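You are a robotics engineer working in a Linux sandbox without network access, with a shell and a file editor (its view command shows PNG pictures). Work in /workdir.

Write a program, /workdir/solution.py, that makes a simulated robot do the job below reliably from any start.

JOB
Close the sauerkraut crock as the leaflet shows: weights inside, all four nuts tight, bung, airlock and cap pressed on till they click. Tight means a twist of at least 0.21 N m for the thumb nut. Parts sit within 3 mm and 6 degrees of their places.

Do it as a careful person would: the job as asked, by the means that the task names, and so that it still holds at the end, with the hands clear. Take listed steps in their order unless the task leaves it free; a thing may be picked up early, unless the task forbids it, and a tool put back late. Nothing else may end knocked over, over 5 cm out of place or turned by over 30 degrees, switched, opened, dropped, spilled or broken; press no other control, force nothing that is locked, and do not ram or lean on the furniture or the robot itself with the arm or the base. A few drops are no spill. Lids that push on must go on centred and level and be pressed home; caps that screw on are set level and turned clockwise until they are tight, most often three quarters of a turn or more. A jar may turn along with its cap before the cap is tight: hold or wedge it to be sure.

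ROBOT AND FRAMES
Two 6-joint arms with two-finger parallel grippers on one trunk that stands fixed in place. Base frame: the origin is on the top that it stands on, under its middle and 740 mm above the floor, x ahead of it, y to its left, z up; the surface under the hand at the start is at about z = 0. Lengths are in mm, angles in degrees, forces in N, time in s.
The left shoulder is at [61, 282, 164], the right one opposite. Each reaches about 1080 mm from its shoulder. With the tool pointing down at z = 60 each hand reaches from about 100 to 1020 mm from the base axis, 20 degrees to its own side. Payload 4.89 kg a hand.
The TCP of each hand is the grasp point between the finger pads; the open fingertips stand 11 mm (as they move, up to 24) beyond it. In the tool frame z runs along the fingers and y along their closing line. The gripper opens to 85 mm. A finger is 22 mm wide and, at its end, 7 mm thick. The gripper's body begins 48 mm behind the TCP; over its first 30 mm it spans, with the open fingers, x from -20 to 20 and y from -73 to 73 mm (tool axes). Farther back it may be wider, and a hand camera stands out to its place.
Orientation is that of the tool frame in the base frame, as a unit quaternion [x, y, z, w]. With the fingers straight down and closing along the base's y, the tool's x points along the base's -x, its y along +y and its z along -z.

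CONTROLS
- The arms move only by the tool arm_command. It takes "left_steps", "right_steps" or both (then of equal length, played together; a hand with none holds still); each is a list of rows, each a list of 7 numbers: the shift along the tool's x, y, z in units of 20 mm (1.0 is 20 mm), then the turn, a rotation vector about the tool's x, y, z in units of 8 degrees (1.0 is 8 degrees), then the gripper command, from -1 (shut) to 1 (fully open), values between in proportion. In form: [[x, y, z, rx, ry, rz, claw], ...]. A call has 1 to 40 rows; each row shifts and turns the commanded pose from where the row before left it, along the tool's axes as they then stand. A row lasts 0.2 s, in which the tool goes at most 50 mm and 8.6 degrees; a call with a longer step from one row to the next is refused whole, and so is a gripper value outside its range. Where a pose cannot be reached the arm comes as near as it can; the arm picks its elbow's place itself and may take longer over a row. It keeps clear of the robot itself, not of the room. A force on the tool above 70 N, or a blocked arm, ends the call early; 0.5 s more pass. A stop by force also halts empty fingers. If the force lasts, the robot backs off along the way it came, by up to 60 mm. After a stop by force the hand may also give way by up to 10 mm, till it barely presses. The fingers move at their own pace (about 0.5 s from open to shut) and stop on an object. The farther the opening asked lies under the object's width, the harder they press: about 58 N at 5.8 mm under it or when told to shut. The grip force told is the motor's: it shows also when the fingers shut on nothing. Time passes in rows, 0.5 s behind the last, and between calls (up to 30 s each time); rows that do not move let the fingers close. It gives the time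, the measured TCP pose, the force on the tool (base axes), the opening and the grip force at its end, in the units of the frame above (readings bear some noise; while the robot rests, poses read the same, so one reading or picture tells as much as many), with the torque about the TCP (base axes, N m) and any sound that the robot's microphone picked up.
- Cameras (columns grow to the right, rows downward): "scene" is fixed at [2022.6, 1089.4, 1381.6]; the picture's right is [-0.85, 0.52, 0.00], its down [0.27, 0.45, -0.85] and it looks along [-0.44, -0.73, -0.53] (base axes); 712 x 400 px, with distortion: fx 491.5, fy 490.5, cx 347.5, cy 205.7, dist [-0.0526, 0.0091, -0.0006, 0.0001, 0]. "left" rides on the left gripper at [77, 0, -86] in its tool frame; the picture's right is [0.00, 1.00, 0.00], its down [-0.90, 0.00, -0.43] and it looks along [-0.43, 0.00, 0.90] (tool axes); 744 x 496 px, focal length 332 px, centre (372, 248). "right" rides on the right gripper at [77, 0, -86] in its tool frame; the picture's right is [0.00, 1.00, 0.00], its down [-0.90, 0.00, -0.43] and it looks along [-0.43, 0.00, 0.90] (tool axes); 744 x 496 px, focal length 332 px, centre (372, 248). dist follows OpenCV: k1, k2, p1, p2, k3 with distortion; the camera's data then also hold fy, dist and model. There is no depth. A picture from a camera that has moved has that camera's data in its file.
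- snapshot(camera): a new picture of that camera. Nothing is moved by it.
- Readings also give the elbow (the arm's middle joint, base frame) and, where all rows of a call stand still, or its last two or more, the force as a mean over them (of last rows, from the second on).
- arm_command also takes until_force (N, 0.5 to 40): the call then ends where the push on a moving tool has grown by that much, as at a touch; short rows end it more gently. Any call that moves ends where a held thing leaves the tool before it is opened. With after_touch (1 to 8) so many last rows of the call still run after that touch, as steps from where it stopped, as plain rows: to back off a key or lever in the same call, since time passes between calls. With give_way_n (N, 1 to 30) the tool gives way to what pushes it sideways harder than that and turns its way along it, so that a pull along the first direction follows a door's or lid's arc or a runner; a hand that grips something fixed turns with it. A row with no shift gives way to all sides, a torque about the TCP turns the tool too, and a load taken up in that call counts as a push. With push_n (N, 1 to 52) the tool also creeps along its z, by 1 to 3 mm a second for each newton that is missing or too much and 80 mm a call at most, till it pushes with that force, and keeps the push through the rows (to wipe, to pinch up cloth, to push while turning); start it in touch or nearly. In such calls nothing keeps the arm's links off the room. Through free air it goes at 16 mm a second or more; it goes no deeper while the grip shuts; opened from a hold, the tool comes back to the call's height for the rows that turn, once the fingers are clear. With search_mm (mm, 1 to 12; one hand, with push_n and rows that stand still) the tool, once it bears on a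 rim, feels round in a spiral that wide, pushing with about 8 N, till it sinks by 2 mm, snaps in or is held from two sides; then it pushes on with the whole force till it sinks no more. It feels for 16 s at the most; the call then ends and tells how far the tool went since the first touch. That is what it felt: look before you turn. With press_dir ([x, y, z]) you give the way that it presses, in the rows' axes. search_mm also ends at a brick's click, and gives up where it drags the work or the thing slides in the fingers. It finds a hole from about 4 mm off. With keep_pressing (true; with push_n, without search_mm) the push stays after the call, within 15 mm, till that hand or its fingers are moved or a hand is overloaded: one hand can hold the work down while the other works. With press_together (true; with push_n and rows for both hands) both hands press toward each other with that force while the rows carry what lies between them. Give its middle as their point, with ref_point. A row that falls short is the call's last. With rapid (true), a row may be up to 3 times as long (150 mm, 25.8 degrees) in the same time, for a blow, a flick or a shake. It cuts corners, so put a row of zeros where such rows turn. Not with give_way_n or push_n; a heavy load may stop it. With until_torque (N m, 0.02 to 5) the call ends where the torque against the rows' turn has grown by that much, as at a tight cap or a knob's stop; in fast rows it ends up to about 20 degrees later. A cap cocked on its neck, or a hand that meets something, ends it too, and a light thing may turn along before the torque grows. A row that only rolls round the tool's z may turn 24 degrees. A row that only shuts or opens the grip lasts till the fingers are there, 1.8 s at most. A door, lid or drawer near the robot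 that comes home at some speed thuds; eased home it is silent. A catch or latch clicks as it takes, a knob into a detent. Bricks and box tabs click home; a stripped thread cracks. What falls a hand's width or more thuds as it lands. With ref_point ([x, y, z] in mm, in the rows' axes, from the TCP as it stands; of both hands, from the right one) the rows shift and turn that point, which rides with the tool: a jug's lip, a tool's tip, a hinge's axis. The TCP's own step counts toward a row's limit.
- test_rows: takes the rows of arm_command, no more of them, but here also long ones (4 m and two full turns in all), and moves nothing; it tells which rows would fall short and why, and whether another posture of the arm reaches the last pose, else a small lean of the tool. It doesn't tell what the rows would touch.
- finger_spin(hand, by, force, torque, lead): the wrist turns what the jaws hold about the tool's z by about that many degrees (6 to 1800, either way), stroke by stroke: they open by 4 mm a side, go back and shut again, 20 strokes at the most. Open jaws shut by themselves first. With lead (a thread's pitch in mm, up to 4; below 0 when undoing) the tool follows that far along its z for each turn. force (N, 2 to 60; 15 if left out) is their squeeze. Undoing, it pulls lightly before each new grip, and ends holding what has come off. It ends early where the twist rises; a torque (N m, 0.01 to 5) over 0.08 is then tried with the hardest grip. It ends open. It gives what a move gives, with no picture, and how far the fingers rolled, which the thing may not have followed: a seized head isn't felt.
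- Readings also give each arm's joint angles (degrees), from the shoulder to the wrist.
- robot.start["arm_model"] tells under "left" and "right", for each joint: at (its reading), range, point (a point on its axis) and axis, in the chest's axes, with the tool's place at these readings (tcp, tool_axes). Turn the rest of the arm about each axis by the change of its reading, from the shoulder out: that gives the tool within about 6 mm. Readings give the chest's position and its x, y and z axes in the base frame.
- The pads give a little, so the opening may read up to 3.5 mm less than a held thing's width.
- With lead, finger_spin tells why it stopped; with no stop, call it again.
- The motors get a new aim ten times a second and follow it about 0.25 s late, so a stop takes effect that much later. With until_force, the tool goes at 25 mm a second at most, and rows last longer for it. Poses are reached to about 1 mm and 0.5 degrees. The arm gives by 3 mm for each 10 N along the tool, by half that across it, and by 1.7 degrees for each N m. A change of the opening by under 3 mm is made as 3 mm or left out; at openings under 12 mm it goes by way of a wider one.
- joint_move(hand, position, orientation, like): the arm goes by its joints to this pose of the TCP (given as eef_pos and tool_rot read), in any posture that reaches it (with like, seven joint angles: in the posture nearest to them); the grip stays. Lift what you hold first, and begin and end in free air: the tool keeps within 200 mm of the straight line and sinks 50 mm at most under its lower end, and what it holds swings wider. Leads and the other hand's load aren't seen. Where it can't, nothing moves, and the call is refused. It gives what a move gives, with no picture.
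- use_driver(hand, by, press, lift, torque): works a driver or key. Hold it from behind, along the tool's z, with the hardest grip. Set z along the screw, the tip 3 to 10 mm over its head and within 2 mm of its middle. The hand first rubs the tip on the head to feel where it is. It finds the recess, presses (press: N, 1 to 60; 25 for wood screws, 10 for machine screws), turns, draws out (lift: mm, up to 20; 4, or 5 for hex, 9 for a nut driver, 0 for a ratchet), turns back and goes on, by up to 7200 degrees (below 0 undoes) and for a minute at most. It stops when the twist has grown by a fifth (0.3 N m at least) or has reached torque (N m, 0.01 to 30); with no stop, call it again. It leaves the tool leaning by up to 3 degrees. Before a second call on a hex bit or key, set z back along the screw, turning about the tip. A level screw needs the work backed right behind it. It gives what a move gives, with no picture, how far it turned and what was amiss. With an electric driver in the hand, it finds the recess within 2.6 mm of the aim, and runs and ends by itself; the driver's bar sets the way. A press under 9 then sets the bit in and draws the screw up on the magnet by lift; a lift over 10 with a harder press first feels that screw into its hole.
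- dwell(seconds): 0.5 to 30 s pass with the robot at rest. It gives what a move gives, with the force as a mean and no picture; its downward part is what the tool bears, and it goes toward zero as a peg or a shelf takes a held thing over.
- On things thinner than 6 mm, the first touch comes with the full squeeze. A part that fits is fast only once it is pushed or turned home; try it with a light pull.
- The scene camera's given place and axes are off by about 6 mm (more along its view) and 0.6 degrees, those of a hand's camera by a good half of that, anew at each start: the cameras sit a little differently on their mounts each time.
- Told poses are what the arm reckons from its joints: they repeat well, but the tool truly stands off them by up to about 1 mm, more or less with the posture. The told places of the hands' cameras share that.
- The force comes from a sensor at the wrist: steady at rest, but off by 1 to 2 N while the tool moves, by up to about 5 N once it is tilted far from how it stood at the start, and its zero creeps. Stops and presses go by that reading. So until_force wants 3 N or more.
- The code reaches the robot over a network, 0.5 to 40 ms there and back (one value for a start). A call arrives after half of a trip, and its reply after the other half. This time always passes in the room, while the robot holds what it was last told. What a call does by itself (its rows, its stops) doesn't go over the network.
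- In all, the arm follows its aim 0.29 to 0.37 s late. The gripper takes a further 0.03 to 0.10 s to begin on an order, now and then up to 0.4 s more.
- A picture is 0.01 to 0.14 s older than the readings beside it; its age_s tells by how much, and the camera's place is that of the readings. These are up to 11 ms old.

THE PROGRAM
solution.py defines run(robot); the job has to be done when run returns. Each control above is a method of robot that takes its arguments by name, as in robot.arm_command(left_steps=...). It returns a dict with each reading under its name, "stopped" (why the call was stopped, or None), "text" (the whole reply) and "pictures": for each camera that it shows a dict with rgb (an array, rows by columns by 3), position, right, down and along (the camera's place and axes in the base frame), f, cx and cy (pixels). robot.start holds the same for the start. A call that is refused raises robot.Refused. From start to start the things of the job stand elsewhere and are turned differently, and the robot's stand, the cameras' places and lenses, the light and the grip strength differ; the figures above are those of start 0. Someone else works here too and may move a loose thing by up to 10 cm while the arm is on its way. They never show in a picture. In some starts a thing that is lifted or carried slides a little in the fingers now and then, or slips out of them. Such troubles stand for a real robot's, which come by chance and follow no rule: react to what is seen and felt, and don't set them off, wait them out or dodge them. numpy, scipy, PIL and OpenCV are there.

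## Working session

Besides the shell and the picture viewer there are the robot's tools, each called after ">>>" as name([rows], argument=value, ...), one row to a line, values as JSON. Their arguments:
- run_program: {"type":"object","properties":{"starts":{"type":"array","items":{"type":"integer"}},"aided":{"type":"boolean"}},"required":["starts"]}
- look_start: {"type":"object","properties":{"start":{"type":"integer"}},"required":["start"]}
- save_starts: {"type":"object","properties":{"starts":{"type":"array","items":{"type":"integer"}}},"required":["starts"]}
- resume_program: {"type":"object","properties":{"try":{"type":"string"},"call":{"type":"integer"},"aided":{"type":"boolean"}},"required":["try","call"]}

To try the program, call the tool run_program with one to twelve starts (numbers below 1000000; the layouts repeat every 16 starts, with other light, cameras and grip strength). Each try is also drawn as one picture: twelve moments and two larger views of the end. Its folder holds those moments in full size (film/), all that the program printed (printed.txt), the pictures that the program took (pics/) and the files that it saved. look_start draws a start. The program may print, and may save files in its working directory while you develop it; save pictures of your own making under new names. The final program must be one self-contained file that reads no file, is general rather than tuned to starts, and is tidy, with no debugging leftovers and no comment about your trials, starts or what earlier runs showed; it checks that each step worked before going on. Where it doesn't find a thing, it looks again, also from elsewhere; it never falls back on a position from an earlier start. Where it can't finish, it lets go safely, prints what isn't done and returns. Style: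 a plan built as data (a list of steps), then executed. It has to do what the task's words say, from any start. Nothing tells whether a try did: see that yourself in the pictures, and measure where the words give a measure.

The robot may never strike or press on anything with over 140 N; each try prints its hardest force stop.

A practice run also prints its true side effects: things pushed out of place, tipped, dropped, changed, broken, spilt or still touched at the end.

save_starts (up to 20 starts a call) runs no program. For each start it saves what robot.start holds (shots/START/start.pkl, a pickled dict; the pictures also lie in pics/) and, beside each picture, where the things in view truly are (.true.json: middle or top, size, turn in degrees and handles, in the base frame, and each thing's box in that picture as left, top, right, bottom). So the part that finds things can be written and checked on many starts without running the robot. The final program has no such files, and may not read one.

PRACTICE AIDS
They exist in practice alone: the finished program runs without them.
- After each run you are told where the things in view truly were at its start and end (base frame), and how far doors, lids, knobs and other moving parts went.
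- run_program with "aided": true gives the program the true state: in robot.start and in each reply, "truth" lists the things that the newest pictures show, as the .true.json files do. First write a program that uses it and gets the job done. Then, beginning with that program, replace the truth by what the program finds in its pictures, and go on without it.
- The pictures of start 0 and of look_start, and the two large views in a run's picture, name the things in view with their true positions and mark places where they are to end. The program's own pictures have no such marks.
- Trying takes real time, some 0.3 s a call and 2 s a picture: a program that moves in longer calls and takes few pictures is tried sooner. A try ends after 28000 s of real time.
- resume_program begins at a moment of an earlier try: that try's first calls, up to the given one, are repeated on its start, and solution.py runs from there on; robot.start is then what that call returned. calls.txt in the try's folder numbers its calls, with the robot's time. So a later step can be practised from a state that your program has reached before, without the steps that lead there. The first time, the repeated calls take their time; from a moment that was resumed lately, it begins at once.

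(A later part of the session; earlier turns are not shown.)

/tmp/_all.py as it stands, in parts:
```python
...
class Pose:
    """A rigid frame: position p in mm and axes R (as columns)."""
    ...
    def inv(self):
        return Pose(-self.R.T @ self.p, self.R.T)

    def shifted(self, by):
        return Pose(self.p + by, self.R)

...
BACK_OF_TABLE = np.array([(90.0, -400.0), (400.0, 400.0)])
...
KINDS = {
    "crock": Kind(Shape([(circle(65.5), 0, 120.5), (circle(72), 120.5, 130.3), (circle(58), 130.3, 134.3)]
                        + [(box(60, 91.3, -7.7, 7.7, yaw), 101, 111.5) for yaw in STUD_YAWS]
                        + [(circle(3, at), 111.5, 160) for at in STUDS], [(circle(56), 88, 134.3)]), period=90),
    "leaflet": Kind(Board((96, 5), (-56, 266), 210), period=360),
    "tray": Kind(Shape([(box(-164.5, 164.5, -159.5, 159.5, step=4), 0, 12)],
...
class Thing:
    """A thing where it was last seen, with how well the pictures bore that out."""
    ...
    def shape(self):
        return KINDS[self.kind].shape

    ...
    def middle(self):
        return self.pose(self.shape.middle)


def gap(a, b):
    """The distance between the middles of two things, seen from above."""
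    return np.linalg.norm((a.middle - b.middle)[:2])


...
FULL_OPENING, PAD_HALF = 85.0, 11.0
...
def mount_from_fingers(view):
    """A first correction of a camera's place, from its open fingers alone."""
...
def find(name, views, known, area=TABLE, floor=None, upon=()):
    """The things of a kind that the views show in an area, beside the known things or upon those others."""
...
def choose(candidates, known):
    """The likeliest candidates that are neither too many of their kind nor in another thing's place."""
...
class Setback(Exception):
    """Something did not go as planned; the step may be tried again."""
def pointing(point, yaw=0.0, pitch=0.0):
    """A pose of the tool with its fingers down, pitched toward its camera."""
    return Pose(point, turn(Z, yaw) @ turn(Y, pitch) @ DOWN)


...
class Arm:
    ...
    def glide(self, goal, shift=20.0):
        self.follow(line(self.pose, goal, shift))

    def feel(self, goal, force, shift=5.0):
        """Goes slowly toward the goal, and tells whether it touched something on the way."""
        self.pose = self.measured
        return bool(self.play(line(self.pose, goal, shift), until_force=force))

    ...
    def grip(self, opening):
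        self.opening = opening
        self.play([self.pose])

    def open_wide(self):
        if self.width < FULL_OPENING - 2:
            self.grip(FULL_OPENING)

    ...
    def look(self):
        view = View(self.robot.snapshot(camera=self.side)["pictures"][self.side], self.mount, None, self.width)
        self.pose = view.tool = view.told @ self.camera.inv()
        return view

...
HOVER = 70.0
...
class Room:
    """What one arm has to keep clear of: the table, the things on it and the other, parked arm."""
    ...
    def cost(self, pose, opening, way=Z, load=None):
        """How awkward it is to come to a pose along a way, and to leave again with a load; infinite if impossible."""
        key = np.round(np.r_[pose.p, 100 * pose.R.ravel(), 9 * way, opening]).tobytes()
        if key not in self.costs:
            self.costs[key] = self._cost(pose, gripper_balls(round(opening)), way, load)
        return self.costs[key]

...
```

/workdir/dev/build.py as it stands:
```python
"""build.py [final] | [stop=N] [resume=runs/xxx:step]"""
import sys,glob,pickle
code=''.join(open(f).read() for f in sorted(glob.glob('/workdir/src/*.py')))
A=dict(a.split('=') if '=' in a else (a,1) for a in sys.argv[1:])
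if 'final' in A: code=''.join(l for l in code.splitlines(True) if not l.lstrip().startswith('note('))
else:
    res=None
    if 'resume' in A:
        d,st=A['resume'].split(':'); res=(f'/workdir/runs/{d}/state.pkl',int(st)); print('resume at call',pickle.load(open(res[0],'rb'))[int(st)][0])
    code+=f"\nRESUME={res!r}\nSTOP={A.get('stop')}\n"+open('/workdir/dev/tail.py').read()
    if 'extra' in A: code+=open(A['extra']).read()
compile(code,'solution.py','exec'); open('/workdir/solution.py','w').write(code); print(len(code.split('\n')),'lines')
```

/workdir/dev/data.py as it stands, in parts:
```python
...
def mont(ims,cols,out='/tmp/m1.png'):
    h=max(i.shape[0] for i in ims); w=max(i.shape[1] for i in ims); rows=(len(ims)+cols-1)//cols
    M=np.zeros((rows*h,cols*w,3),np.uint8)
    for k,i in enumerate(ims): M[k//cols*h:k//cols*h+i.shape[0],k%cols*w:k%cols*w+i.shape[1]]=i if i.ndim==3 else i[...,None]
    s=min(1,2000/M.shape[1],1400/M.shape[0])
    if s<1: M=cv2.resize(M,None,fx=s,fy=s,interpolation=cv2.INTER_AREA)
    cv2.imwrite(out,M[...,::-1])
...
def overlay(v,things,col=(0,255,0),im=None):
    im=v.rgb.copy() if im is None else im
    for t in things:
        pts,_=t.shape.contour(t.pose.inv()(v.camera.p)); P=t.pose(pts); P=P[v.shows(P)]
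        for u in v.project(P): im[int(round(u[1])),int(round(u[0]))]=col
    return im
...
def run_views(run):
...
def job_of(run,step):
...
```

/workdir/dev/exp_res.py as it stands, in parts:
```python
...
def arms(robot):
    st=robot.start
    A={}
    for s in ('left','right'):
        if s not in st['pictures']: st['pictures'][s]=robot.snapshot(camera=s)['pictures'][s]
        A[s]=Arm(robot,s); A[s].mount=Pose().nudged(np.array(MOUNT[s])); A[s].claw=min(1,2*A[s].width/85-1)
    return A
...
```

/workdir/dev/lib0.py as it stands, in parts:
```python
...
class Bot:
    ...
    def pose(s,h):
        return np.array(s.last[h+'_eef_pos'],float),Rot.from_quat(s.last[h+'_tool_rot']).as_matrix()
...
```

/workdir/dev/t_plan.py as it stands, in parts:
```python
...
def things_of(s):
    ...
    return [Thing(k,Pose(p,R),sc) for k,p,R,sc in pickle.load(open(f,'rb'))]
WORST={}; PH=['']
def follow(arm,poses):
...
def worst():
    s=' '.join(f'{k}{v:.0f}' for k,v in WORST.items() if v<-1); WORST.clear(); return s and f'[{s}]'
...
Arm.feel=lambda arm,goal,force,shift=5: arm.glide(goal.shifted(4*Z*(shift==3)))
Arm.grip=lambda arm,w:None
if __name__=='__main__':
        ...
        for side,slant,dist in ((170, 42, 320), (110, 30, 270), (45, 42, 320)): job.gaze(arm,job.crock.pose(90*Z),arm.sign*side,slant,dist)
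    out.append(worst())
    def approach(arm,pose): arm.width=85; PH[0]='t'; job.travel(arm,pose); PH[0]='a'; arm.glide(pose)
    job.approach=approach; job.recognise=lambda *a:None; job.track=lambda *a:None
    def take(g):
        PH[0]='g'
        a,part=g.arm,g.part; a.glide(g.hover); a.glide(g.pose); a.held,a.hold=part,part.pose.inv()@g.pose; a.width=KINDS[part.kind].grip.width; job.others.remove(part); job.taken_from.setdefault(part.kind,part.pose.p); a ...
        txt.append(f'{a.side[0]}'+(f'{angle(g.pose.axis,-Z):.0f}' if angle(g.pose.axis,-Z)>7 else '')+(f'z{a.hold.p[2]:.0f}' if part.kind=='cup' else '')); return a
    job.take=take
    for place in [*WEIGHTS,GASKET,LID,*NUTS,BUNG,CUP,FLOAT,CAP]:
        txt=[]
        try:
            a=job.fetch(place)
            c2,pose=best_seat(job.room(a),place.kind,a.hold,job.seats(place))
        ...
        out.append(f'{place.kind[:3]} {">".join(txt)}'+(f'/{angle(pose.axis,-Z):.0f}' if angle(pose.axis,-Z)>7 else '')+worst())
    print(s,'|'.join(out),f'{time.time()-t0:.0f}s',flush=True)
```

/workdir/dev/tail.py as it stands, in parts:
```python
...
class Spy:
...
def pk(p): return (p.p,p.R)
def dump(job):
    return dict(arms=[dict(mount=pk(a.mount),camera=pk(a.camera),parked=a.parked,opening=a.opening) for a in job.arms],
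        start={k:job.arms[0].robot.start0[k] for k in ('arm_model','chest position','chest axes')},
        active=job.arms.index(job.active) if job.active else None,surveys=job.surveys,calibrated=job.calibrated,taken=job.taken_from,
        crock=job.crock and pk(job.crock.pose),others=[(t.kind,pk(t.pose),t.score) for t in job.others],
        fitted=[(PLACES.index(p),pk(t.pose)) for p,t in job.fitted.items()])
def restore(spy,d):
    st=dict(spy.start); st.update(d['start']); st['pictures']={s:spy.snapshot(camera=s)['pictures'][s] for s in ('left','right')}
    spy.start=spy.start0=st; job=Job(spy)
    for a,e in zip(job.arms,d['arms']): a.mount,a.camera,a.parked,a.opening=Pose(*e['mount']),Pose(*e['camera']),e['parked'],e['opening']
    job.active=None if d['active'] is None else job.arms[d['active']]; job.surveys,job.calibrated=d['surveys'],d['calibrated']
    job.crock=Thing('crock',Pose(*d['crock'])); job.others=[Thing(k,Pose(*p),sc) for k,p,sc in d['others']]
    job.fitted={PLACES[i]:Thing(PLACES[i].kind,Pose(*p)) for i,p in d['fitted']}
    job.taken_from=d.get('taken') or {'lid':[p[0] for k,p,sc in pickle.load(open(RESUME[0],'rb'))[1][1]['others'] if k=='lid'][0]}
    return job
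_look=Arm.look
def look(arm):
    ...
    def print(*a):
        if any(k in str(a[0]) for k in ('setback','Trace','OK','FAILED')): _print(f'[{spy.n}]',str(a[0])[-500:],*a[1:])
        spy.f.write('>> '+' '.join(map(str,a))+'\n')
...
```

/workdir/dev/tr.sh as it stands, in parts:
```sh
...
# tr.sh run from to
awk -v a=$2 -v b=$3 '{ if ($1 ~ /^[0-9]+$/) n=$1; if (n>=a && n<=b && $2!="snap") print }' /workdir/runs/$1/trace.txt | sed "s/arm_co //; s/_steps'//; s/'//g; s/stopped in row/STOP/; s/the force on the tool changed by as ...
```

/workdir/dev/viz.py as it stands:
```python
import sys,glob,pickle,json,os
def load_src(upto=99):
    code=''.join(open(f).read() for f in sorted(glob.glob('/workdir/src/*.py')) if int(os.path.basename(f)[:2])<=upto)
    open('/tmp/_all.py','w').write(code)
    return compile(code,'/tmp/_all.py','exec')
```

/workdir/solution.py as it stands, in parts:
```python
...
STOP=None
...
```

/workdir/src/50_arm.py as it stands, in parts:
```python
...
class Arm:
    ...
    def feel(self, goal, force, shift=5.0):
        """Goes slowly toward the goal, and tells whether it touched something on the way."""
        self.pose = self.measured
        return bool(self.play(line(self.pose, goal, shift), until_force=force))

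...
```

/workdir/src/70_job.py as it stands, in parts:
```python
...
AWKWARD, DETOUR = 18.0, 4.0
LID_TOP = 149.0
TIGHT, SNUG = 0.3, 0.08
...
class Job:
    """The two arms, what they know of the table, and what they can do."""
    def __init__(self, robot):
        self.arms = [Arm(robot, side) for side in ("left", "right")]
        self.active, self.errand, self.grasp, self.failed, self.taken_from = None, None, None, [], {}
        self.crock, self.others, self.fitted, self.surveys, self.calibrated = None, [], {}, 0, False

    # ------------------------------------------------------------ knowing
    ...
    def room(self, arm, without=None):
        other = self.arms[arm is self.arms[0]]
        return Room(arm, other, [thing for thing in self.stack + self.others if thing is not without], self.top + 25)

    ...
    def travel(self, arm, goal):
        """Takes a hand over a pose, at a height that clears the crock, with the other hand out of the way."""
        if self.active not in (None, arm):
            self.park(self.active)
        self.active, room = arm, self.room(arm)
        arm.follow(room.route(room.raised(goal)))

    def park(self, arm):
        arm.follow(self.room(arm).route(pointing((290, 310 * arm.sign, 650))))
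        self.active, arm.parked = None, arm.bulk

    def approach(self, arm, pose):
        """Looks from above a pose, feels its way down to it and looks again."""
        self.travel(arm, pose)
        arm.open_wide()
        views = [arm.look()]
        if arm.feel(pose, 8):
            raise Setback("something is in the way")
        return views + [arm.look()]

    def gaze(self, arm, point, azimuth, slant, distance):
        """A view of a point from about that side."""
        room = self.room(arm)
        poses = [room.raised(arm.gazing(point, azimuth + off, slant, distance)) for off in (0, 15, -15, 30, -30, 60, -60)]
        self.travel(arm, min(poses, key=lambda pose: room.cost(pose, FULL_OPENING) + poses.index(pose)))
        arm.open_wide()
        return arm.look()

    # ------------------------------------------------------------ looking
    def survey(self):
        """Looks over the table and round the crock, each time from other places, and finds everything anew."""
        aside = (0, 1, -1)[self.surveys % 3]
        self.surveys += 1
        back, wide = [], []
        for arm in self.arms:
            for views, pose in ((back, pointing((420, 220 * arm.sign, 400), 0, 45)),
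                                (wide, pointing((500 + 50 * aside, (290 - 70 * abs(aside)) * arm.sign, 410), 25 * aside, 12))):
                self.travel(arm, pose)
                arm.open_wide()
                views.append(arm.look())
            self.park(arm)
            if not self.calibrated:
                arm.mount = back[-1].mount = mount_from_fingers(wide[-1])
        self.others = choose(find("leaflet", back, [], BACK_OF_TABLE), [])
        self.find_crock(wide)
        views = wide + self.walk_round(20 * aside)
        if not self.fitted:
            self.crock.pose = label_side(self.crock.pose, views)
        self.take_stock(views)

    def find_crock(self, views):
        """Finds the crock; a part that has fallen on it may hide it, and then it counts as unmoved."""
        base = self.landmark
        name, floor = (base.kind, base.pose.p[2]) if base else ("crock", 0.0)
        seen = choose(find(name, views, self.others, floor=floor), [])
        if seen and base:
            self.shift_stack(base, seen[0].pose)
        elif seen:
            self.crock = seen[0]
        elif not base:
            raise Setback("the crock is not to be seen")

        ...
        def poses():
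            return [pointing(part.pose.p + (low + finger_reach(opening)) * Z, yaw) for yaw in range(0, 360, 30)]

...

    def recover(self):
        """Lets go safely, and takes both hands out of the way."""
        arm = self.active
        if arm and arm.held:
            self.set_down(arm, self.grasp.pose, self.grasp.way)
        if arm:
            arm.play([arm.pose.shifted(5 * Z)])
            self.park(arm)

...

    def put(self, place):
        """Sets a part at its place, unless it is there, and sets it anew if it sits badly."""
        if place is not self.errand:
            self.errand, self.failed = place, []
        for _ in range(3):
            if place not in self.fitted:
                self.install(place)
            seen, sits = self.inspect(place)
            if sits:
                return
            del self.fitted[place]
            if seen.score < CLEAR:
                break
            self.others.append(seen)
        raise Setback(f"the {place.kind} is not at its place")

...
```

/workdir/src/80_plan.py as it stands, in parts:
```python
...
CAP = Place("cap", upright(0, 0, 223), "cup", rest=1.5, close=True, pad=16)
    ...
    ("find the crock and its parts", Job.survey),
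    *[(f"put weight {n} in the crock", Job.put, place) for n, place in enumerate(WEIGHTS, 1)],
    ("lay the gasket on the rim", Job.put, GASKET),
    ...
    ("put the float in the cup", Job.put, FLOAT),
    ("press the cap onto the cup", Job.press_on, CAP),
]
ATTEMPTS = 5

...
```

```bash
cd /workdir; sed -n 835,892p runs/019_start9/trace.txt | grep -v " snap " | sed "s/arm_co //; s/_steps'//; s/'//g; s/stopped in row/STOP/; s/the force on the tool changed by as much as was asked.*/touch/; s/; the commanded pose.*//; s/until_force/uf/; s/ F=\[/ [/; s/, /,/g" | cut -c1-170 | grep -v "T thumb\|T airlock [tf]\|T crock [lg]id"; cd dev; cat > t_leaf.py <<'E'
from data import *
R=run_views('019_start9'); ks=sorted(R); K=[ks[0],ks[2]]+[k for k in ks if k>620][:4]
job=job_of('019_start9',1); L=[t for t in job.others if t.kind=='leaflet']
ims=[overlay(R[k](),L) for k in (K[0],K[1])]
import re
S={int(m[1]):m[2] for m in (re.match(r'(\d+) snap (\w)',l) for l in open('/workdir/runs/019_start9/trace.txt')) if m}
s=''.join(S[k] for k in ks); i=[m.start() for m in re.finditer('llrrlllrrr',s)][-1]
ims+=[overlay(R[k](),L) for k in (ks[i],ks[i+2])]
mont(ims,2)
E
python3 -W ignore t_leaf.py
```

```text
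>>   it clicked home
==== step 11 at call 547
>> press the airlock cup into the bung
>>   cost inf
>>   setback: the cup cannot be taken as it lies
548 t=1806.8 {right: 1} p=[407.8,62.6,258.0] w=85.3 g=0.0 [-0.5,0.7,-1.3] 
549 t=1810.6 {right: 16} p=[288.2,-309.8,651.1] w=85.3 g=0.0 [0.0,0.5,-1.0] 
550 t=1813.3 {left: 10} p=[420.1,219.4,399.6] w=85.3 g=0.1 [-0.2,0.6,-1.7] 
552 t=1816.0 {left: 10} p=[450.9,220.8,409.8] w=85.3 g=0.1 [-0.4,0.8,-0.7] 
554 t=1818.7 {left: 10} p=[290.2,309.2,650.3] w=85.3 g=0.0 [-0.2,0.1,0.1] 
555 t=1821.4 {right: 10} p=[419.7,-220.4,399.6] w=85.3 g=0.1 [-1.6,2.2,0.9] 
557 t=1824.1 {right: 10} p=[449.2,-220.0,410.0] w=85.3 g=0.1 [-0.6,1.2,-0.3] 
559 t=1826.8 {right: 10} p=[289.0,-310.3,650.3] w=85.3 g=0.2 [0.0,0.6,-1.1] 
560 t=1833.9 {left: 13} p=[303.6,130.8,266.8] w=85.3 g=0.2 [-0.3,0.0,1.4] 
562 t=1837.1 {left: 12} p=[403.2,124.2,242.7] w=85.3 g=0.1 [-0.4,0.3,-0.2] 
564 t=1840.2 {left: 12} p=[508.7,122.1,266.5] w=85.3 g=0.0 [-0.4,1.2,-1.3] 
566 t=1846.5 {left: 24} p=[289.8,309.8,649.6] w=85.3 g=0.0 [-0.2,0.1,0.2] 
567 t=1850.3 {right: 16} p=[287.9,93.8,267.9] w=85.3 g=0.2 [0.9,-0.3,-1.3] 
569 t=1853.5 {right: 12} p=[369.4,32.7,243.9] w=85.3 g=0.0 [-0.1,0.1,-0.4] 
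571 t=1856.6 {right: 12} p=[452.0,-31.5,267.9] w=85.3 g=0.2 [-0.8,1.1,-1.0] 
>>   cup: off by [ 126.1  398.4 -183.4],tilt 90.0,turn 0.0 (0.53)
>>   cost 48.8
573 t=1891.1 {right: 19} p=[288.4,-309.8,650.4] w=85.3 g=0.1 [0.1,0.3,-0.6] 
574 t=1897.0 {left: 26} p=[476.8,533.6,217.0] w=85.3 g=0.1 [-0.3,-0.7,2.9] 
576 t=1903.9 {left: 31,uf: 8} p=[475.8,535.3,64.5] w=85.3 g=0.0 [-0.4,-0.4,3.0] 
      T crock leaflet [257.0,143.0,136.0] yaw 78.0 tilt 2 z [0.0,272.0]
>>   recognised (array([560.2,435.9, 21. ]),90.00000141032972,0.6724520612413145)
578 t=1906.0 {left: 1} p=[473.4,531.4,64.5] w=85.3 g=0.1 [0.0,-0.3,2.8] 
579 t=1907.7 {left: 1} p=[473.5,531.5,64.5] w=44.0 g=0.1 [-0.3,-0.1,2.6] 
580 t=1911.9 {left: 18,uf: 5} p=[514.7,486.2,29.1] w=44.0 g=0.1 [-0.3,-0.4,2.9] 
581 t=1913.6 {left: 1} p=[514.8,486.2,29.2] w=33.2 g=57.9 [-0.2,-0.2,3.0] 
      T airlock cup [536.0,464.0,21.0] yaw -139.0 tilt 90 z [0.0,41.0]
>>   gripped [ 0.   1.  -0.  -0.  -0.   0.1] (0.60) [ 0.2 -0.1  0.2  0.8 -2.2  0.3] (0.65)
>>   in hand [ 0.3 -0.1  0.1  0.2  1.  -0.2] (0.65)
583 t=1915.4 {left: 5,uf: 20} p=[502.2,499.1,39.6] w=33.2 g=58.8 [0.1,-0.9,3.0] 
      T airlock cup [523.0,477.0,31.0] yaw -139.0 tilt 90 z [11.0,51.0]
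584 t=1917.0 {left: 5} p=[472.3,530.5,64.6] w=33.2 g=58.1 [0.0,-0.7,2.9] 
      T airlock cup [493.0,509.0,56.0] yaw -139.0 tilt 90 z [36.0,76.0]
585 t=1924.4 {left: 33} p=[422.0,63.1,314.7] w=33.2 g=59.0 [0.2,0.1,1.3] 
      T airlock cup [429.0,58.0,285.0] yaw 136.0 tilt 0 z [247.0,322.0]
      T crock leaflet [252.0,143.0,133.0] yaw 78.0 tilt 0 z [0.0,265.0]
587 t=1925.9 {left: 4} p=[396.6,78.1,258.3] w=33.2 g=58.3 [0.0,-0.3,1.6] 
      T airlock cup [404.0,73.0,228.0] yaw 137.0 tilt 1 z [191.0,266.0]
```

View /tmp/m1.png

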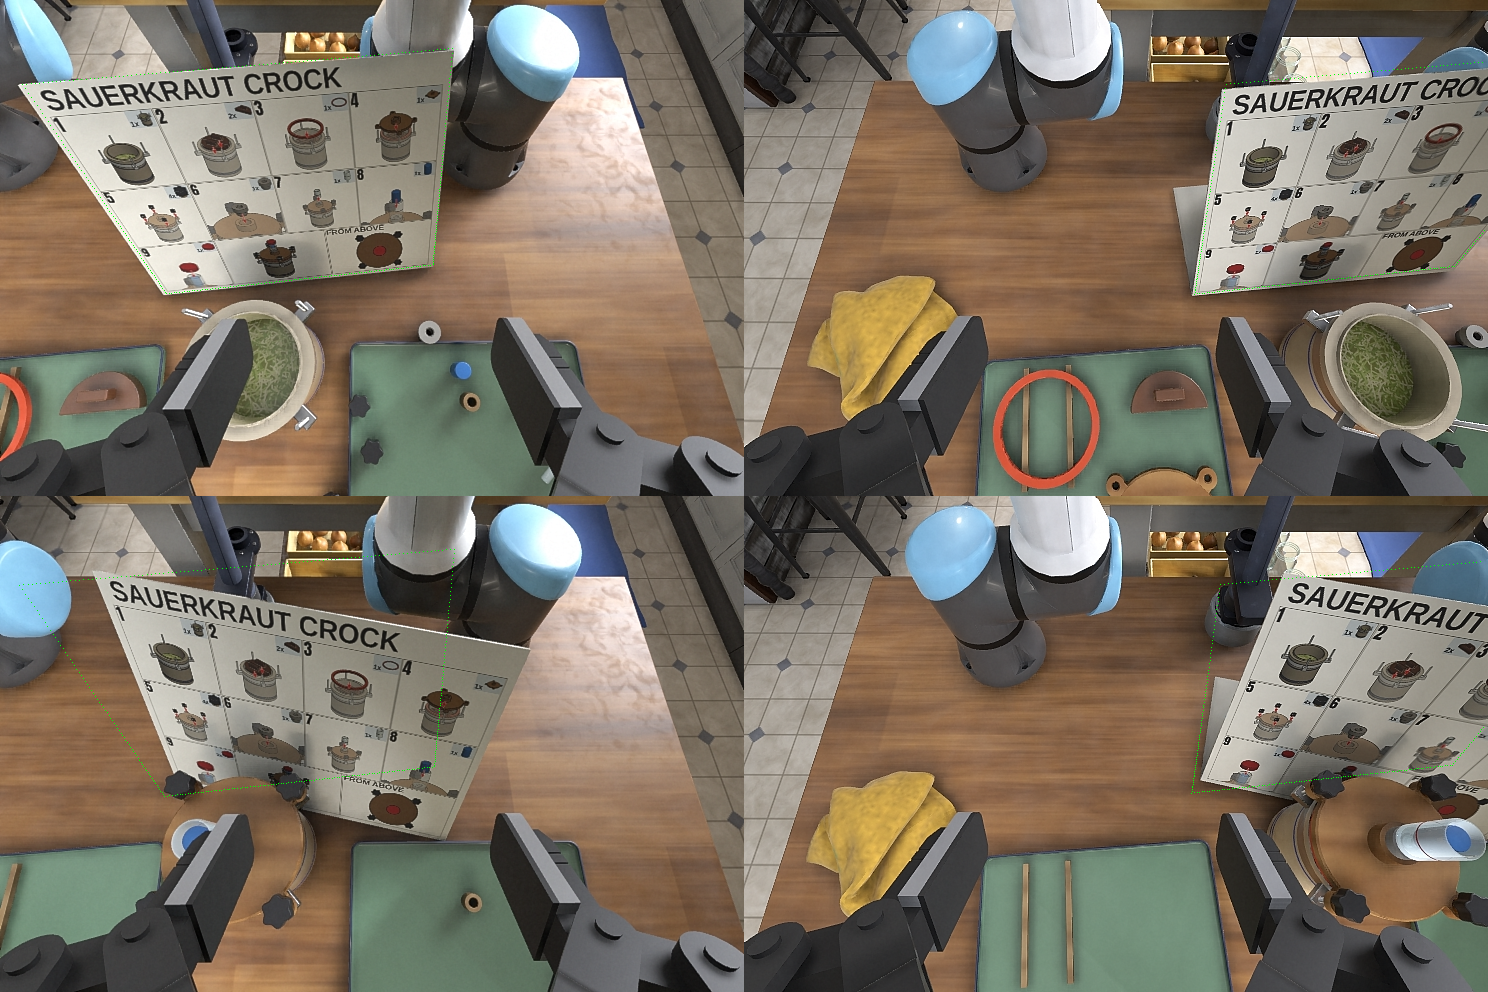

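```bash
cd /workdir/dev; export OMP_NUM_THREADS=1; cat > t_p3.py <<'E'
exec(open('t_plan.py').read().split("if __name__")[0])
for s in range(16):
    TH=things_of(s); L=[t for t in TH if t.kind=='leaflet'][0]
    c=L.pose([(-56,210,266),(-56,-210,266)]); r=np.linalg.norm(c[:,:2]-[(60,420),(60,-420)],axis=1)
    near=min((L.pose.inv()(t.pose(t.shape.skin[::10]))[:,0][t.pose(t.shape.skin[::10])[:,2]<30].min()-96,t.kind) for t in TH if t is not L)
    print(s,L.pose.p[:2].round(),round(L.pose.yaw),'radii',r.round(),'nearest',round(near[0]),near[1],'ymin',round(min(t.middle[1] for t in TH if KINDS[t.kind].grip)),'ymax',round(max(t.middle[1] for t in TH if KINDS[t.kind].grip)))
E
python3 -W ignore t_p3.py; grep -A12 leaflet ../shots/9/pics/*scene.true.json | tr -d ' \n' | cut -c1-400
```

```text
0 [201.  47.] 6 radii [181. 274.] nearest 47 tray ymin -315 ymax 423
1 [204. -54.] 12 radii [283. 199.] nearest 25 tray ymin -317 ymax 425
2 [209. -68.] 9 radii [295. 186.] nearest 49 tray ymin -349 ymax 397
3 [207. -26.] -10 radii [263. 205.] nearest -2 tray ymin -371 ymax 369
4 [195. -65.] 11 radii [292. 183.] nearest 18 tray ymin -433 ymax 361
5 [182.  45.] 0 radii [178. 263.] nearest 73 bung ymin -280 ymax 456
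6 [186.  22.] -3 radii [202. 243.] nearest 79 tray ymin -355 ymax 397
7 [181.  40.] -7 radii [188. 261.] nearest 43 tray ymin -234 ymax 494
8 [194.  25.] -5 radii [204. 248.] nearest 52 bung ymin -436 ymax 349
9 [202. 102.] 6 radii [132. 325.] nearest 56 crock ymin -312 ymax 473
10 [214. -17.] 4 radii [246. 221.] nearest 47 tray ymin -430 ymax 364
11 [201.  98.] -1 radii [142. 319.] nearest 86 tray ymin -253 ymax 509
12 [171.  54.] -2 radii [166. 271.] nearest 84 bung ymin -349 ymax 395
13 [203.   8.] -5 radii [224. 234.] nearest 25 tray ymin -525 ymax 388
14 [190.  14.] -9 radii [219. 239.] nearest 37 tray ymin -430 ymax 350
15 [204.  45.] -3 radii [190. 269.] nearest 72 tray ymin -416 ymax 356
{"time_s":0.0,"things":[{"name":"krautcrock","centre":[422.0,87.0,81.0],"size":[144.0,144.0,161.0],"yaw":94.0,"tilt":0,"foot_top_z":[0.0,161.0],"box":[478,204,534,261]},{"name":"stonewareweight","centre":[453.0,-144.0,22.0],"size":[106.0,51.0,36.0],"yaw":95.0,"tilt":0,"foot_top_z":[4.0,40.0],"box":[449,221,470,236]},{"name":"stonewareweight","centre":[657.0,-314.0,22.0],"size":[106.0,51.0,36.0],"y
```

```bash
cd /workdir; python3 - <<'E'
import re
def sub(f,a,b,n=1):
    s=open('src/'+f).read(); assert s.count(a)>=1,(f,a); open('src/'+f,'w').write(s.replace(a,b) if n==0 else s.replace(a,b,n))
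def between(f,a,b,new):
    s=open('src/'+f).read(); i=s.index(a); j=s.index(b,i); open('src/'+f,'w').write(s[:i]+new+s[j:])
between('70_job.py','''        back, wide = [], []''','''        self.find_crock(wide)''','''        back, wide = [], []
        for arm in self.arms:
            back.append(self.look_back(arm))
            wide.append(self.look_from(arm, pointing((500 + 50 * aside, (290 - 70 * abs(aside)) * arm.sign, 410), 25 * aside, 12)))
            self.park(arm)
            if not self.calibrated:
                arm.mount = back[-1].mount = mount_from_fingers(wide[-1])
        self.others = []
        self.find_leaflet(back)
''')
sub('70_job.py','''    def find_crock(self''','''    def find_leaflet(self, views):
        seen = choose(find("leaflet", views, [], BACK_OF_TABLE), [])
        if not seen:
            raise Setback("the leaflet is not to be seen")
        self.others = seen + [thing for thing in self.others if thing is not self.leaflet]
        self.leaflet, self.leaflet_home = seen[0], self.leaflet_home or seen[0]
        note(f"  leaflet {seen[0].pose.p} {seen[0].pose.yaw:.1f} ({seen[0].score:.2f})")

    def find_crock(self''')
sub('70_job.py','''        self.travel(arm, min(poses, key=lambda pose: room.cost(pose, FULL_OPENING) + poses.index(pose)))
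        arm.open_wide()
        return arm.look()
''','''        return self.look_from(arm, min(poses, key=lambda pose: room.cost(pose, FULL_OPENING) + poses.index(pose)))
''')
sub('70_job.py','''    def approach(self, arm, pose):
        """Looks from above a pose, feels its way down to it and looks again."""
        self.travel(arm, pose)
        arm.open_wide()
        views = [arm.look()]
''','''    def look_from(self, arm, pose):
        self.travel(arm, pose)
        arm.open_wide()
        return arm.look()

    def look_back(self, arm):
        return self.look_from(arm, pointing((420, 220 * arm.sign, 400), 0, 45))

    def approach(self, arm, pose):
        """Looks from above a pose, feels its way down to it and looks again."""
        views = [self.look_from(arm, pose)]
''')
sub('70_job.py','''self.crock, self.others, self.fitted, self.surveys, self.calibrated = None, [], {}, 0, False''','''self.crock, self.others, self.fitted, self.surveys, self.calibrated = None, [], {}, 0, False
        self.leaflet = self.leaflet_home = None''')
sub('70_job.py','''    def recover(self):''','''    def slide_leaflet(self, goal):
        """Pushes the leaflet along its length toward a point, with shut fingertips against its edge."""
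        for _ in range(3):
            leaflet = self.leaflet
            by = leaflet.pose.inv()(goal)[1]
            arm = self.arms[int(by > 0)]
            first, last = (leaflet.pose @ pointing(LEAFLET_EDGE * [1, arm.sign, 1] + y * Y, 0, 40) for y in (14 * arm.sign, by))
            note(f"  slide by {by:.0f} costs {self.room(arm).cost(first, 0):.1f} {self.room(arm, leaflet).cost(last, 0):.1f}")
            if abs(by) < 10 or self.room(arm).cost(first, 0) + self.room(arm, leaflet).cost(last, 0) == np.inf:
                return
            self.travel(arm, first.shifted(HOVER * Z))
            arm.grip(0)
            if not arm.feel(first, 5):
                arm.feel(last, 15)
                arm.glide(arm.pose.shifted(14 * arm.sign * leaflet.pose.R[:, 1]))
            arm.glide(arm.pose.shifted(HOVER * (X + Z)))
            self.find_leaflet([self.look_back(arm)])

    def recover(self):''')
sub('70_job.py','''    def put(self, place):''','''    def make_room(self):
        """Slides the leaflet aside if it stands so close to a shoulder that the upper arm would sweep it along."""
        edges = self.leaflet.pose(self.leaflet.shape.points)
        left, right = (np.linalg.norm((edges - arm.chain.points[0])[:, :2], axis=1).min() for arm in self.arms)
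        if min(left, right) < SHOULDER_SWEEP:
            shift = SHOULDER_SWEEP + 25 - min(left, right)
            self.slide_leaflet(self.leaflet.pose(np.copysign(shift, left - right) * Y))

    def restore_leaflet(self):
        self.slide_leaflet(self.leaflet_home.pose.p)
        if gap(self.leaflet, self.leaflet_home) > 45:
            raise Setback("the leaflet is not back in its place")

    def put(self, place):''')
sub('70_job.py','''LID_TOP = 149.0''','''SHOULDER_SWEEP = 186.0
LEAFLET_EDGE = np.array([17.0, 218.0, 162.0])
LID_TOP = 149.0''')
sub('80_plan.py','''    *[(f"put weight''','''    ("slide the leaflet out of the arms' way", Job.make_room),
    *[(f"put weight''')
sub('80_plan.py','''Job.press_on, CAP),
''','''Job.press_on, CAP),
    ("slide the leaflet back", Job.restore_leaflet),
''')
s=open('dev/t_plan.py').read()
s=s.replace("    out.append(worst())\n","""    out.append(worst())
    job.leaflet=[t for t in TH if t.kind=='leaflet'][0]; job.leaflet_home=Thing('leaflet',job.leaflet.pose); PH[0]='m'
    def note(a):
        if 'slide' in a or VERB: out.append(a.strip())
    def slide(goal):
        def fl(v):
            global LEAF
            job.leaflet.pose=Pose(goal,job.leaflet.pose.R); LEAF=Room(job.arms[0],job.arms[1],[job.leaflet],0); LEAF.other=np.array([[0,0,1e4,1.]])
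        def lb(arm): fl(0); Job.look_back(job,arm)
        job.find_leaflet=lambda v:None; job.look_back=lb; Job.slide_leaflet(job,goal)
    job.slide_leaflet=slide; job.make_room(); out.append(worst())
""").replace("    print(s,'|'.join","    PH[0]='m'; job.restore_leaflet(); out.append(worst())\n    print(s,'|'.join").replace("WORST={};","VERB=0; WORST={};")
s=s.replace("Arm.grip=lambda arm,w:None","Arm.grip=lambda arm,w:setattr(arm,'width',w or 0)")
open('dev/t_plan.py','w').write(s)
E
cd dev; export OMP_NUM_THREADS=1; (timeout 560 python3 -W ignore t_plan.py 9 5 0 4 > /tmp/p1.txt 2>&1 &) ; timeout 570 python3 -W ignore t_plan.py 11 12 7 15 > /tmp/p2.txt 2>&1; sleep 10; cat /tmp/p1.txt /tmp/p2.txt
```

```text
9 |slide by -78 costs 4.6 4.5|slide by 0 costs 4.6 4.5||wei r|wei l|gas r|lid r|nut l|nut l|nut l15/15|nut l13/30|bun l|cup l45z66/45|flo l|cap l|slide by 78 costs 4.6 4.5|slide by 0 costs 4.6 4.5| 41s
5 |slide by -34 costs 4.6 4.5|slide by 0 costs 4.6 4.5||wei r|wei l|gas r|lid r|nut l|nut l|nut l|nut l|bun r23/45|cup l45z66/45|flo l|cap l|slide by 34 costs 4.6 4.5|slide by 0 costs 4.6 4.5| 40s
0 |slide by -30 costs 4.6 4.5|slide by 0 costs 4.6 4.5||wei r|wei l|gas r|lid r|nut l|nut l|nut l15/15|nut r15/15|bun l|cup l45z66/45|flo l|cap l|slide by 30 costs 4.6 4.5|slide by 0 costs 4.6 4.5| 42s
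4 |slide by 28 costs 4.6 4.5|slide by 0 costs 4.6 4.5||wei r|wei l|gas r|lid r|nut l|nut l|nut l|nut r15/15|bun l|cup l45z66/45|flo l|cap l|slide by -28 costs 4.6 4.5|slide by 0 costs 4.6 4.5| 41s
11 |slide by -69 costs 4.6 4.5|slide by 0 costs 4.6 4.5||wei r|wei l|gas r|lid r|nut l|nut l|nut l|nut l|bun l|cup l30z63/60|flo l|cap l|slide by 69 costs 4.6 4.5|slide by 0 costs 4.6 4.5| 47s
12 |slide by -45 costs 4.6 4.5|slide by 0 costs 4.6 4.5||wei r|wei r|gas r|lid r|nut l|nut l|nut l|nut l|bun l|cup l33z39/60|flo l|cap l|slide by 45 costs 4.6 4.5|slide by 0 costs 4.6 4.5| 40s
7 ||wei r|wei r|gas r|lid r|nut l|nut l15/15|nut l15/15[t-2 a-3 g-3 c-3]|nut l15/15[g-5]|bun l|cup l30z63/60|flo l15/15|cap l15/15[t-4 c-4]|slide by 0 costs 4.6 4.5| 46s
15 ||wei r|wei r|gas r|lid r|nut r|nut l|nut l|nut l|bun l|cup r30z63/60|flo l|cap l15/15|slide by 0 costs 4.6 4.5| 38s
```

```bash
cd /workdir; python3 - <<'E'
s=open('dev/tail.py').read()
s=s.replace("taken=job.taken_from,","taken=job.taken_from,home=job.leaflet_home and pk(job.leaflet_home.pose),")
s=s.replace("    return job\n","    job.leaflet=[t for t in job.others if t.kind=='leaflet'][0]; job.leaflet_home=Thing('leaflet',Pose(*d['home'])) if d.get('home') else job.leaflet\n    return job\n")
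open('dev/tail.py','w').write(s)
E
echo "PLAN=[PLAN[0],PLAN[1],PLAN[-1]]" > dev/x_leaf.py; python3 dev/build.py extra=dev/x_leaf.py
```

```text
1697 lines
```

>>> run_program(starts=[9,11,4], aided=true)

```text
start 9: the program ran to its end; ended at 117 s after 45 calls; force stops 0; side effects: none; picture: runs/020_start9/film.png
truly, at the start (base frame, mm): kraut crock middle [422.0, 87.0, 81.0], turned 94.0 degrees; stoneware weight middle [453.0, -144.0, 22.0], turned 95.0 degrees; stoneware weight middle [657.0, -314.0, 22.0], turned 95.0 degrees; crock gasket middle [499.0, -308.0, 16.0], turned 95.0 degrees; crock lid middle [622.0, -151.0, 19.0], turned 95.0 degrees; airlock float middle [430.0, 345.0, 20.0], turned -171.0 degrees; thumb nut middle [474.0, 204.0, 14.0], turned -96.0 degrees; thumb nut middle [588.0, 172.0, 13.0], turned -152.0 degrees; thumb nut middle [528.0, 221.0, 14.0], turned -36.0 degrees; thumb nut middle [459.0, 446.0, 14.0], turned -106.0 degrees; rubber bung middle [378.0, 305.0, 12.0], turned 67.0 degrees; airlock cup middle [536.0, 466.0, 21.0], turned -88.0 degrees; airlock cap middle [640.0, 395.0, 10.0], turned 90.0 degrees; crock leaflet middle [201.0, 101.0, 133.0], turned 96.0 degrees; lid tray middle [563.0, -231.0, 6.0], turned 95.0 degrees; airlock tray middle [550.0, 355.0, 13.0], turned 90.0 degrees
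truly, at the end (base frame, mm): kraut crock middle [422.0, 87.0, 81.0], turned 94.0 degrees; stoneware weight middle [453.0, -144.0, 22.0], turned 95.0 degrees; stoneware weight middle [657.0, -314.0, 22.0], turned 95.0 degrees; crock gasket middle [499.0, -308.0, 16.0], turned 95.0 degrees; crock lid middle [622.0, -151.0, 19.0], turned 95.0 degrees; airlock float middle [430.0, 345.0, 20.0], turned -171.0 degrees; thumb nut middle [474.0, 204.0, 14.0], turned -96.0 degrees; thumb nut middle [588.0, 172.0, 13.0], turned -152.0 degrees; thumb nut middle [528.0, 221.0, 14.0], turned -36.0 degrees; thumb nut middle [459.0, 446.0, 14.0], turned -106.0 degrees; rubber bung middle [378.0, 305.0, 12.0], turned 67.0 degrees; airlock cup middle [536.0, 466.0, 21.0], turned -88.0 degrees; airlock cap middle [640.0, 395.0, 10.0], turned 90.0 degrees
[45] OK sim 117 real 152 calls 45

start 11: the program ran to its end; ended at 119 s after 45 calls; force stops 0; side effects: none; picture: runs/020_start11/film.png
truly, at the start (base frame, mm): kraut crock middle [561.0, 119.0, 81.0], turned 27.0 degrees; stoneware weight middle [459.0, -59.0, 22.0], turned -177.0 degrees; stoneware weight middle [654.0, -253.0, 22.0], turned 93.0 degrees; crock gasket middle [496.0, -243.0, 16.0], turned 93.0 degrees; crock lid middle [624.0, -89.0, 19.0], turned 93.0 degrees; airlock float middle [438.0, 481.0, 20.0], turned -71.0 degrees; thumb nut middle [621.0, 305.0, 14.0], turned -81.0 degrees; thumb nut middle [640.0, 360.0, 14.0], turned 107.0 degrees; thumb nut middle [479.0, 318.0, 14.0], turned -6.0 degrees; thumb nut middle [551.0, 392.0, 14.0], turned -73.0 degrees; rubber bung middle [411.0, 269.0, 16.0], turned -159.0 degrees; airlock cup middle [494.0, 512.0, 21.0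], turned 168.0 degrees; airlock cap middle [640.0, 445.0, 10.0], turned 90.0 degrees; lid tray middle [562.0, -167.0, 6.0], turned 93.0 degrees; airlock tray middle [550.0, 405.0, 13.0], turned 90.0 degrees
truly, at the end (base frame, mm): kraut crock middle [561.0, 119.0, 81.0], turned 27.0 degrees; stoneware weight middle [459.0, -59.0, 22.0], turned -177.0 degrees; stoneware weight middle [654.0, -253.0, 22.0], turned 93.0 degrees; crock gasket middle [496.0, -243.0, 16.0], turned 93.0 degrees; crock lid middle [624.0, -89.0, 19.0], turned 93.0 degrees; airlock float middle [438.0, 481.0, 20.0], turned -71.0 degrees; thumb nut middle [621.0, 305.0, 14.0], turned -81.0 degrees; thumb nut middle [640.0, 360.0, 14.0], turned 107.0 degrees; thumb nut middle [479.0, 318.0, 14.0], turned -6.0 degrees; thumb nut middle [551.0, 392.0, 14.0], turned -73.0 degrees; rubber bung middle [411.0, 269.0, 16.0], turned -159.0 degrees; airlock cup middle [494.0, 512.0, 21.0], turned 168.0 degrees; airlock cap middle [640.0, 445.0, 10.0], turned 90.0 degrees
[45] OK sim 119 real 150 calls 45

start 4: the program ran to its end; ended at 112 s after 44 calls; force stops 0; side effects: none; picture: runs/020_start4/film.png
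truly, at the start (base frame, mm): kraut crock middle [511.0, -37.0, 81.0], turned -2.0 degrees; stoneware weight middle [461.0, -204.0, 22.0], turned -4.0 degrees; stoneware weight middle [644.0, -432.0, 22.0], turned 89.0 degrees; crock gasket middle [487.0, -410.0, 16.0], turned 89.0 degrees; crock lid middle [625.0, -266.0, 19.0], turned 89.0 degrees; airlock float middle [581.0, 361.0, 20.0], turned -114.0 degrees; thumb nut middle [635.0, -13.0, 10.0], turned 18.0 degrees; thumb nut middle [640.0, 210.0, 14.0], turned 107.0 degrees; thumb nut middle [533.0, 118.0, 14.0], turned -6.0 degrees; thumb nut middle [403.0, 254.0, 15.0], turned 141.0 degrees; rubber bung middle [405.0, 156.0, 16.0], turned -39.0 degrees; airlock cup middle [549.0, 278.0, 21.0], turned 106.0 degrees; airlock cap middle [640.0, 295.0, 10.0], turned 90.0 degrees; airlock tray middle [550.0, 255.0, 13.0], turned 90.0 degrees; lid tray middle [558.0, -340.0, 6.0], turned 89.0 degrees; crock leaflet middle [194.0, -66.0, 133.0], turned 101.0 degrees
truly, at the end (base frame, mm): kraut crock middle [511.0, -37.0, 81.0], turned -2.0 degrees; stoneware weight middle [461.0, -204.0, 22.0], turned -4.0 degrees; stoneware weight middle [644.0, -432.0, 22.0], turned 89.0 degrees; crock gasket middle [487.0, -410.0, 16.0], turned 89.0 degrees; crock lid middle [625.0, -266.0, 19.0], turned 89.0 degrees; airlock float middle [581.0, 361.0, 20.0], turned -114.0 degrees; thumb nut middle [635.0, -13.0, 10.0], turned 18.0 degrees; thumb nut middle [640.0, 210.0, 14.0], turned 107.0 degrees; thumb nut middle [533.0, 118.0, 14.0], turned -6.0 degrees; thumb nut middle [403.0, 254.0, 15.0], turned 141.0 degrees; rubber bung middle [405.0, 156.0, 16.0], turned -39.0 degrees; airlock cup middle [549.0,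 278.0, 21.0], turned 106.0 degrees; airlock cap middle [640.0, 295.0, 10.0], turned 90.0 degrees
[44] OK sim 112 real 142 calls 44
```

```bash
cd /workdir; cat > dev/t2.sh <<'E'
#!/bin/bash
# t2.sh run fromcall tocall
awk -v a=$2 -v b=$3 '{ if ($1 ~ /^[0-9]+$/) n=$1; if (n>=a && n<=b && $2!="snap") print }' /workdir/runs/$1/trace.txt | sed "s/arm_co //; s/_steps'//; s/'//g; s/stopped in row/STOP/; s/the force on the tool changed by as much as was asked.*/touch/; s/; the commanded pose.*//; s/until_force/uf/; s/ F=\[/ [/; s/, /,/g; s/ t=[0-9.]*//" | sed "s/stops so far[^|]*//" | cut -c1-${4:-150}
E
chmod +x dev/t2.sh; dev/t2.sh 020_start9 24 50 | grep -v "   S "; for s in 11 4; do grep "leaflet\|slide" runs/020_start$s/trace.txt | cut -c1-100; done
```

```text
24 {right: 21} p=[287.9,-311.7,648.9] w=85.3 g=0.1 [-0.3,0.3,-0.7] 
25 {left: 13} p=[195.7,332.6,231.5] w=85.3 g=0.1 [-0.1,1.2,-2.6] 
26 {left: 1} p=[195.5,332.7,231.4] w=0.0 g=37.9 [0.5,1.0,-2.5] 
27 {left: 14,uf: 5} p=[196.3,332.6,162.3] w=0.0 g=37.9 [0.7,1.0,-2.5] 
28 {left: 19,uf: 15} p=[206.3,241.9,161.8] w=0.0 g=37.8 [0.6,2.4,-1.8] 
      T crock leaflet [208.0,18.0,133.0] yaw 96.0 tilt 0 z [0.0,265.0]
29 {left: 1} p=[204.0,255.4,161.9] w=0.0 g=37.7 [0.3,0.9,-1.8] 
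30 {left: 5} p=[274.7,255.8,232.0] w=0.0 g=38.4 [0.2,1.3,-2.3] 
31 {left: 8} p=[420.6,219.5,399.9] w=0.0 g=37.3 [-0.3,1.1,-2.3] 
32 {left: 1} p=[420.5,219.6,399.9] w=84.8 g=0.1 [-0.4,1.2,-2.3] 
>>   leaflet [206.8  16.9   0. ] 5.7 (0.77)
>>   slide by 7 costs 4.6 4.5
==== step 2 at call 33
>> slide the leaflet back
>>   slide by 83 costs 4.6 4.5
34 {left: 10} p=[288.7,309.7,650.1] w=84.8 g=0.1 [0.3,0.5,0.5] 
35 {right: 13} p=[246.3,-210.2,232.3] w=85.3 g=0.1 [-2.0,2.2,0.7] 
      T yellow t-shirt [390.0,-552.0,22.0] yaw None tilt None z None
36 {right: 1} p=[246.4,-210.2,232.1] w=0.0 g=42.1 [-1.4,1.5,0.5] 
37 {right: 15,uf: 5} p=[246.5,-212.3,162.2] w=0.0 g=42.3 [-1.7,2.0,0.3] 
38 {right: 20,uf: 15} p=[237.0,-116.4,162.6] w=0.0 g=41.9 [-1.7,1.0,1.1] 
      T crock leaflet [197.0,103.0,133.0] yaw 96.0 tilt 0 z [0.0,265.0]
39 {right: 1} p=[238.3,-131.0,162.2] w=0.0 g=42.0 [-2.2,1.8,0.2] 
40 {right: 5} p=[308.4,-130.9,232.8] w=0.0 g=42.0 [-1.6,1.6,0.0] 
41 {right: 8} p=[419.7,-220.3,400.1] w=0.0 g=41.9 [-2.3,2.1,0.1] 
42 {right: 1} p=[419.7,-220.3,400.0] w=85.3 g=0.0 [-2.6,1.9,0.4] 
>>   leaflet [199.3 101.3  -0. ] 5.9 (0.73)
>>   slide by -2 costs 4.6 4.5
44 {right: 1} p=[419.9,-220.1,405.3] w=85.3 g=0.1 [-2.6,2.1,0.6] 
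45 {right: 10} p=[289.6,-311.0,650.0] w=85.3 g=0.1 [0.0,0.2,-0.3] 
>> OK sim 117 real 152 calls 45
      T crock leaflet [200.0, 97.0, 133.0] yaw 89.0 tilt 0 z [0.0, 265.0]
>>   leaflet [202.1  96.8   0. ] -0.6 (0.64)
   S leaflet [202.1  96.8   0. ] yaw -1 tilt 0 0.64
>> slide the leaflet out of the arms' way
>>   slide by -68 costs 4.6 4.5
      T crock leaflet [197.0, 25.0, 133.0] yaw 89.0 tilt 0 z [0.0, 265.0]
>>   leaflet [197.8  26.2  -0. ] -1.0 (0.75)
>>   slide by 3 costs 4.6 4.5
>> slide the leaflet back
>>   slide by 71 costs 4.6 4.5
      T crock leaflet [196.0, 101.0, 133.0] yaw 89.0 tilt 0 z [0.0, 265.0]
>>   leaflet [198.1 100.2  -0. ] -0.7 (0.82)
>>   slide by -3 costs 4.6 4.5
      T crock leaflet [194.0, -66.0, 133.0] yaw 101.0 tilt 0 z [0.0, 265.0]
>>   leaflet [194.7 -62.7  -0. ] 11.4 (0.65)
   S leaflet [194.7 -62.7  -0. ] yaw 11 tilt 0 0.65
>> slide the leaflet out of the arms' way
>>   slide by 26 costs 4.6 4.5
      T crock leaflet [187.0, -34.0, 133.0] yaw 101.0 tilt 0 z [0.0, 265.0]
>>   leaflet [188.6 -32.8   0. ] 10.8 (0.79)
>>   slide by -5 costs 4.6 4.5
>> slide the leaflet back
>>   slide by -30 costs 4.6 4.5
      T crock leaflet [192.0, -67.0, 133.0] yaw 101.0 tilt 0 z [0.0, 265.0]
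>>   leaflet [189.7 -66.6  -0. ] 11.0 (0.89)
>>   slide by 3 costs 4.6 4.5
```

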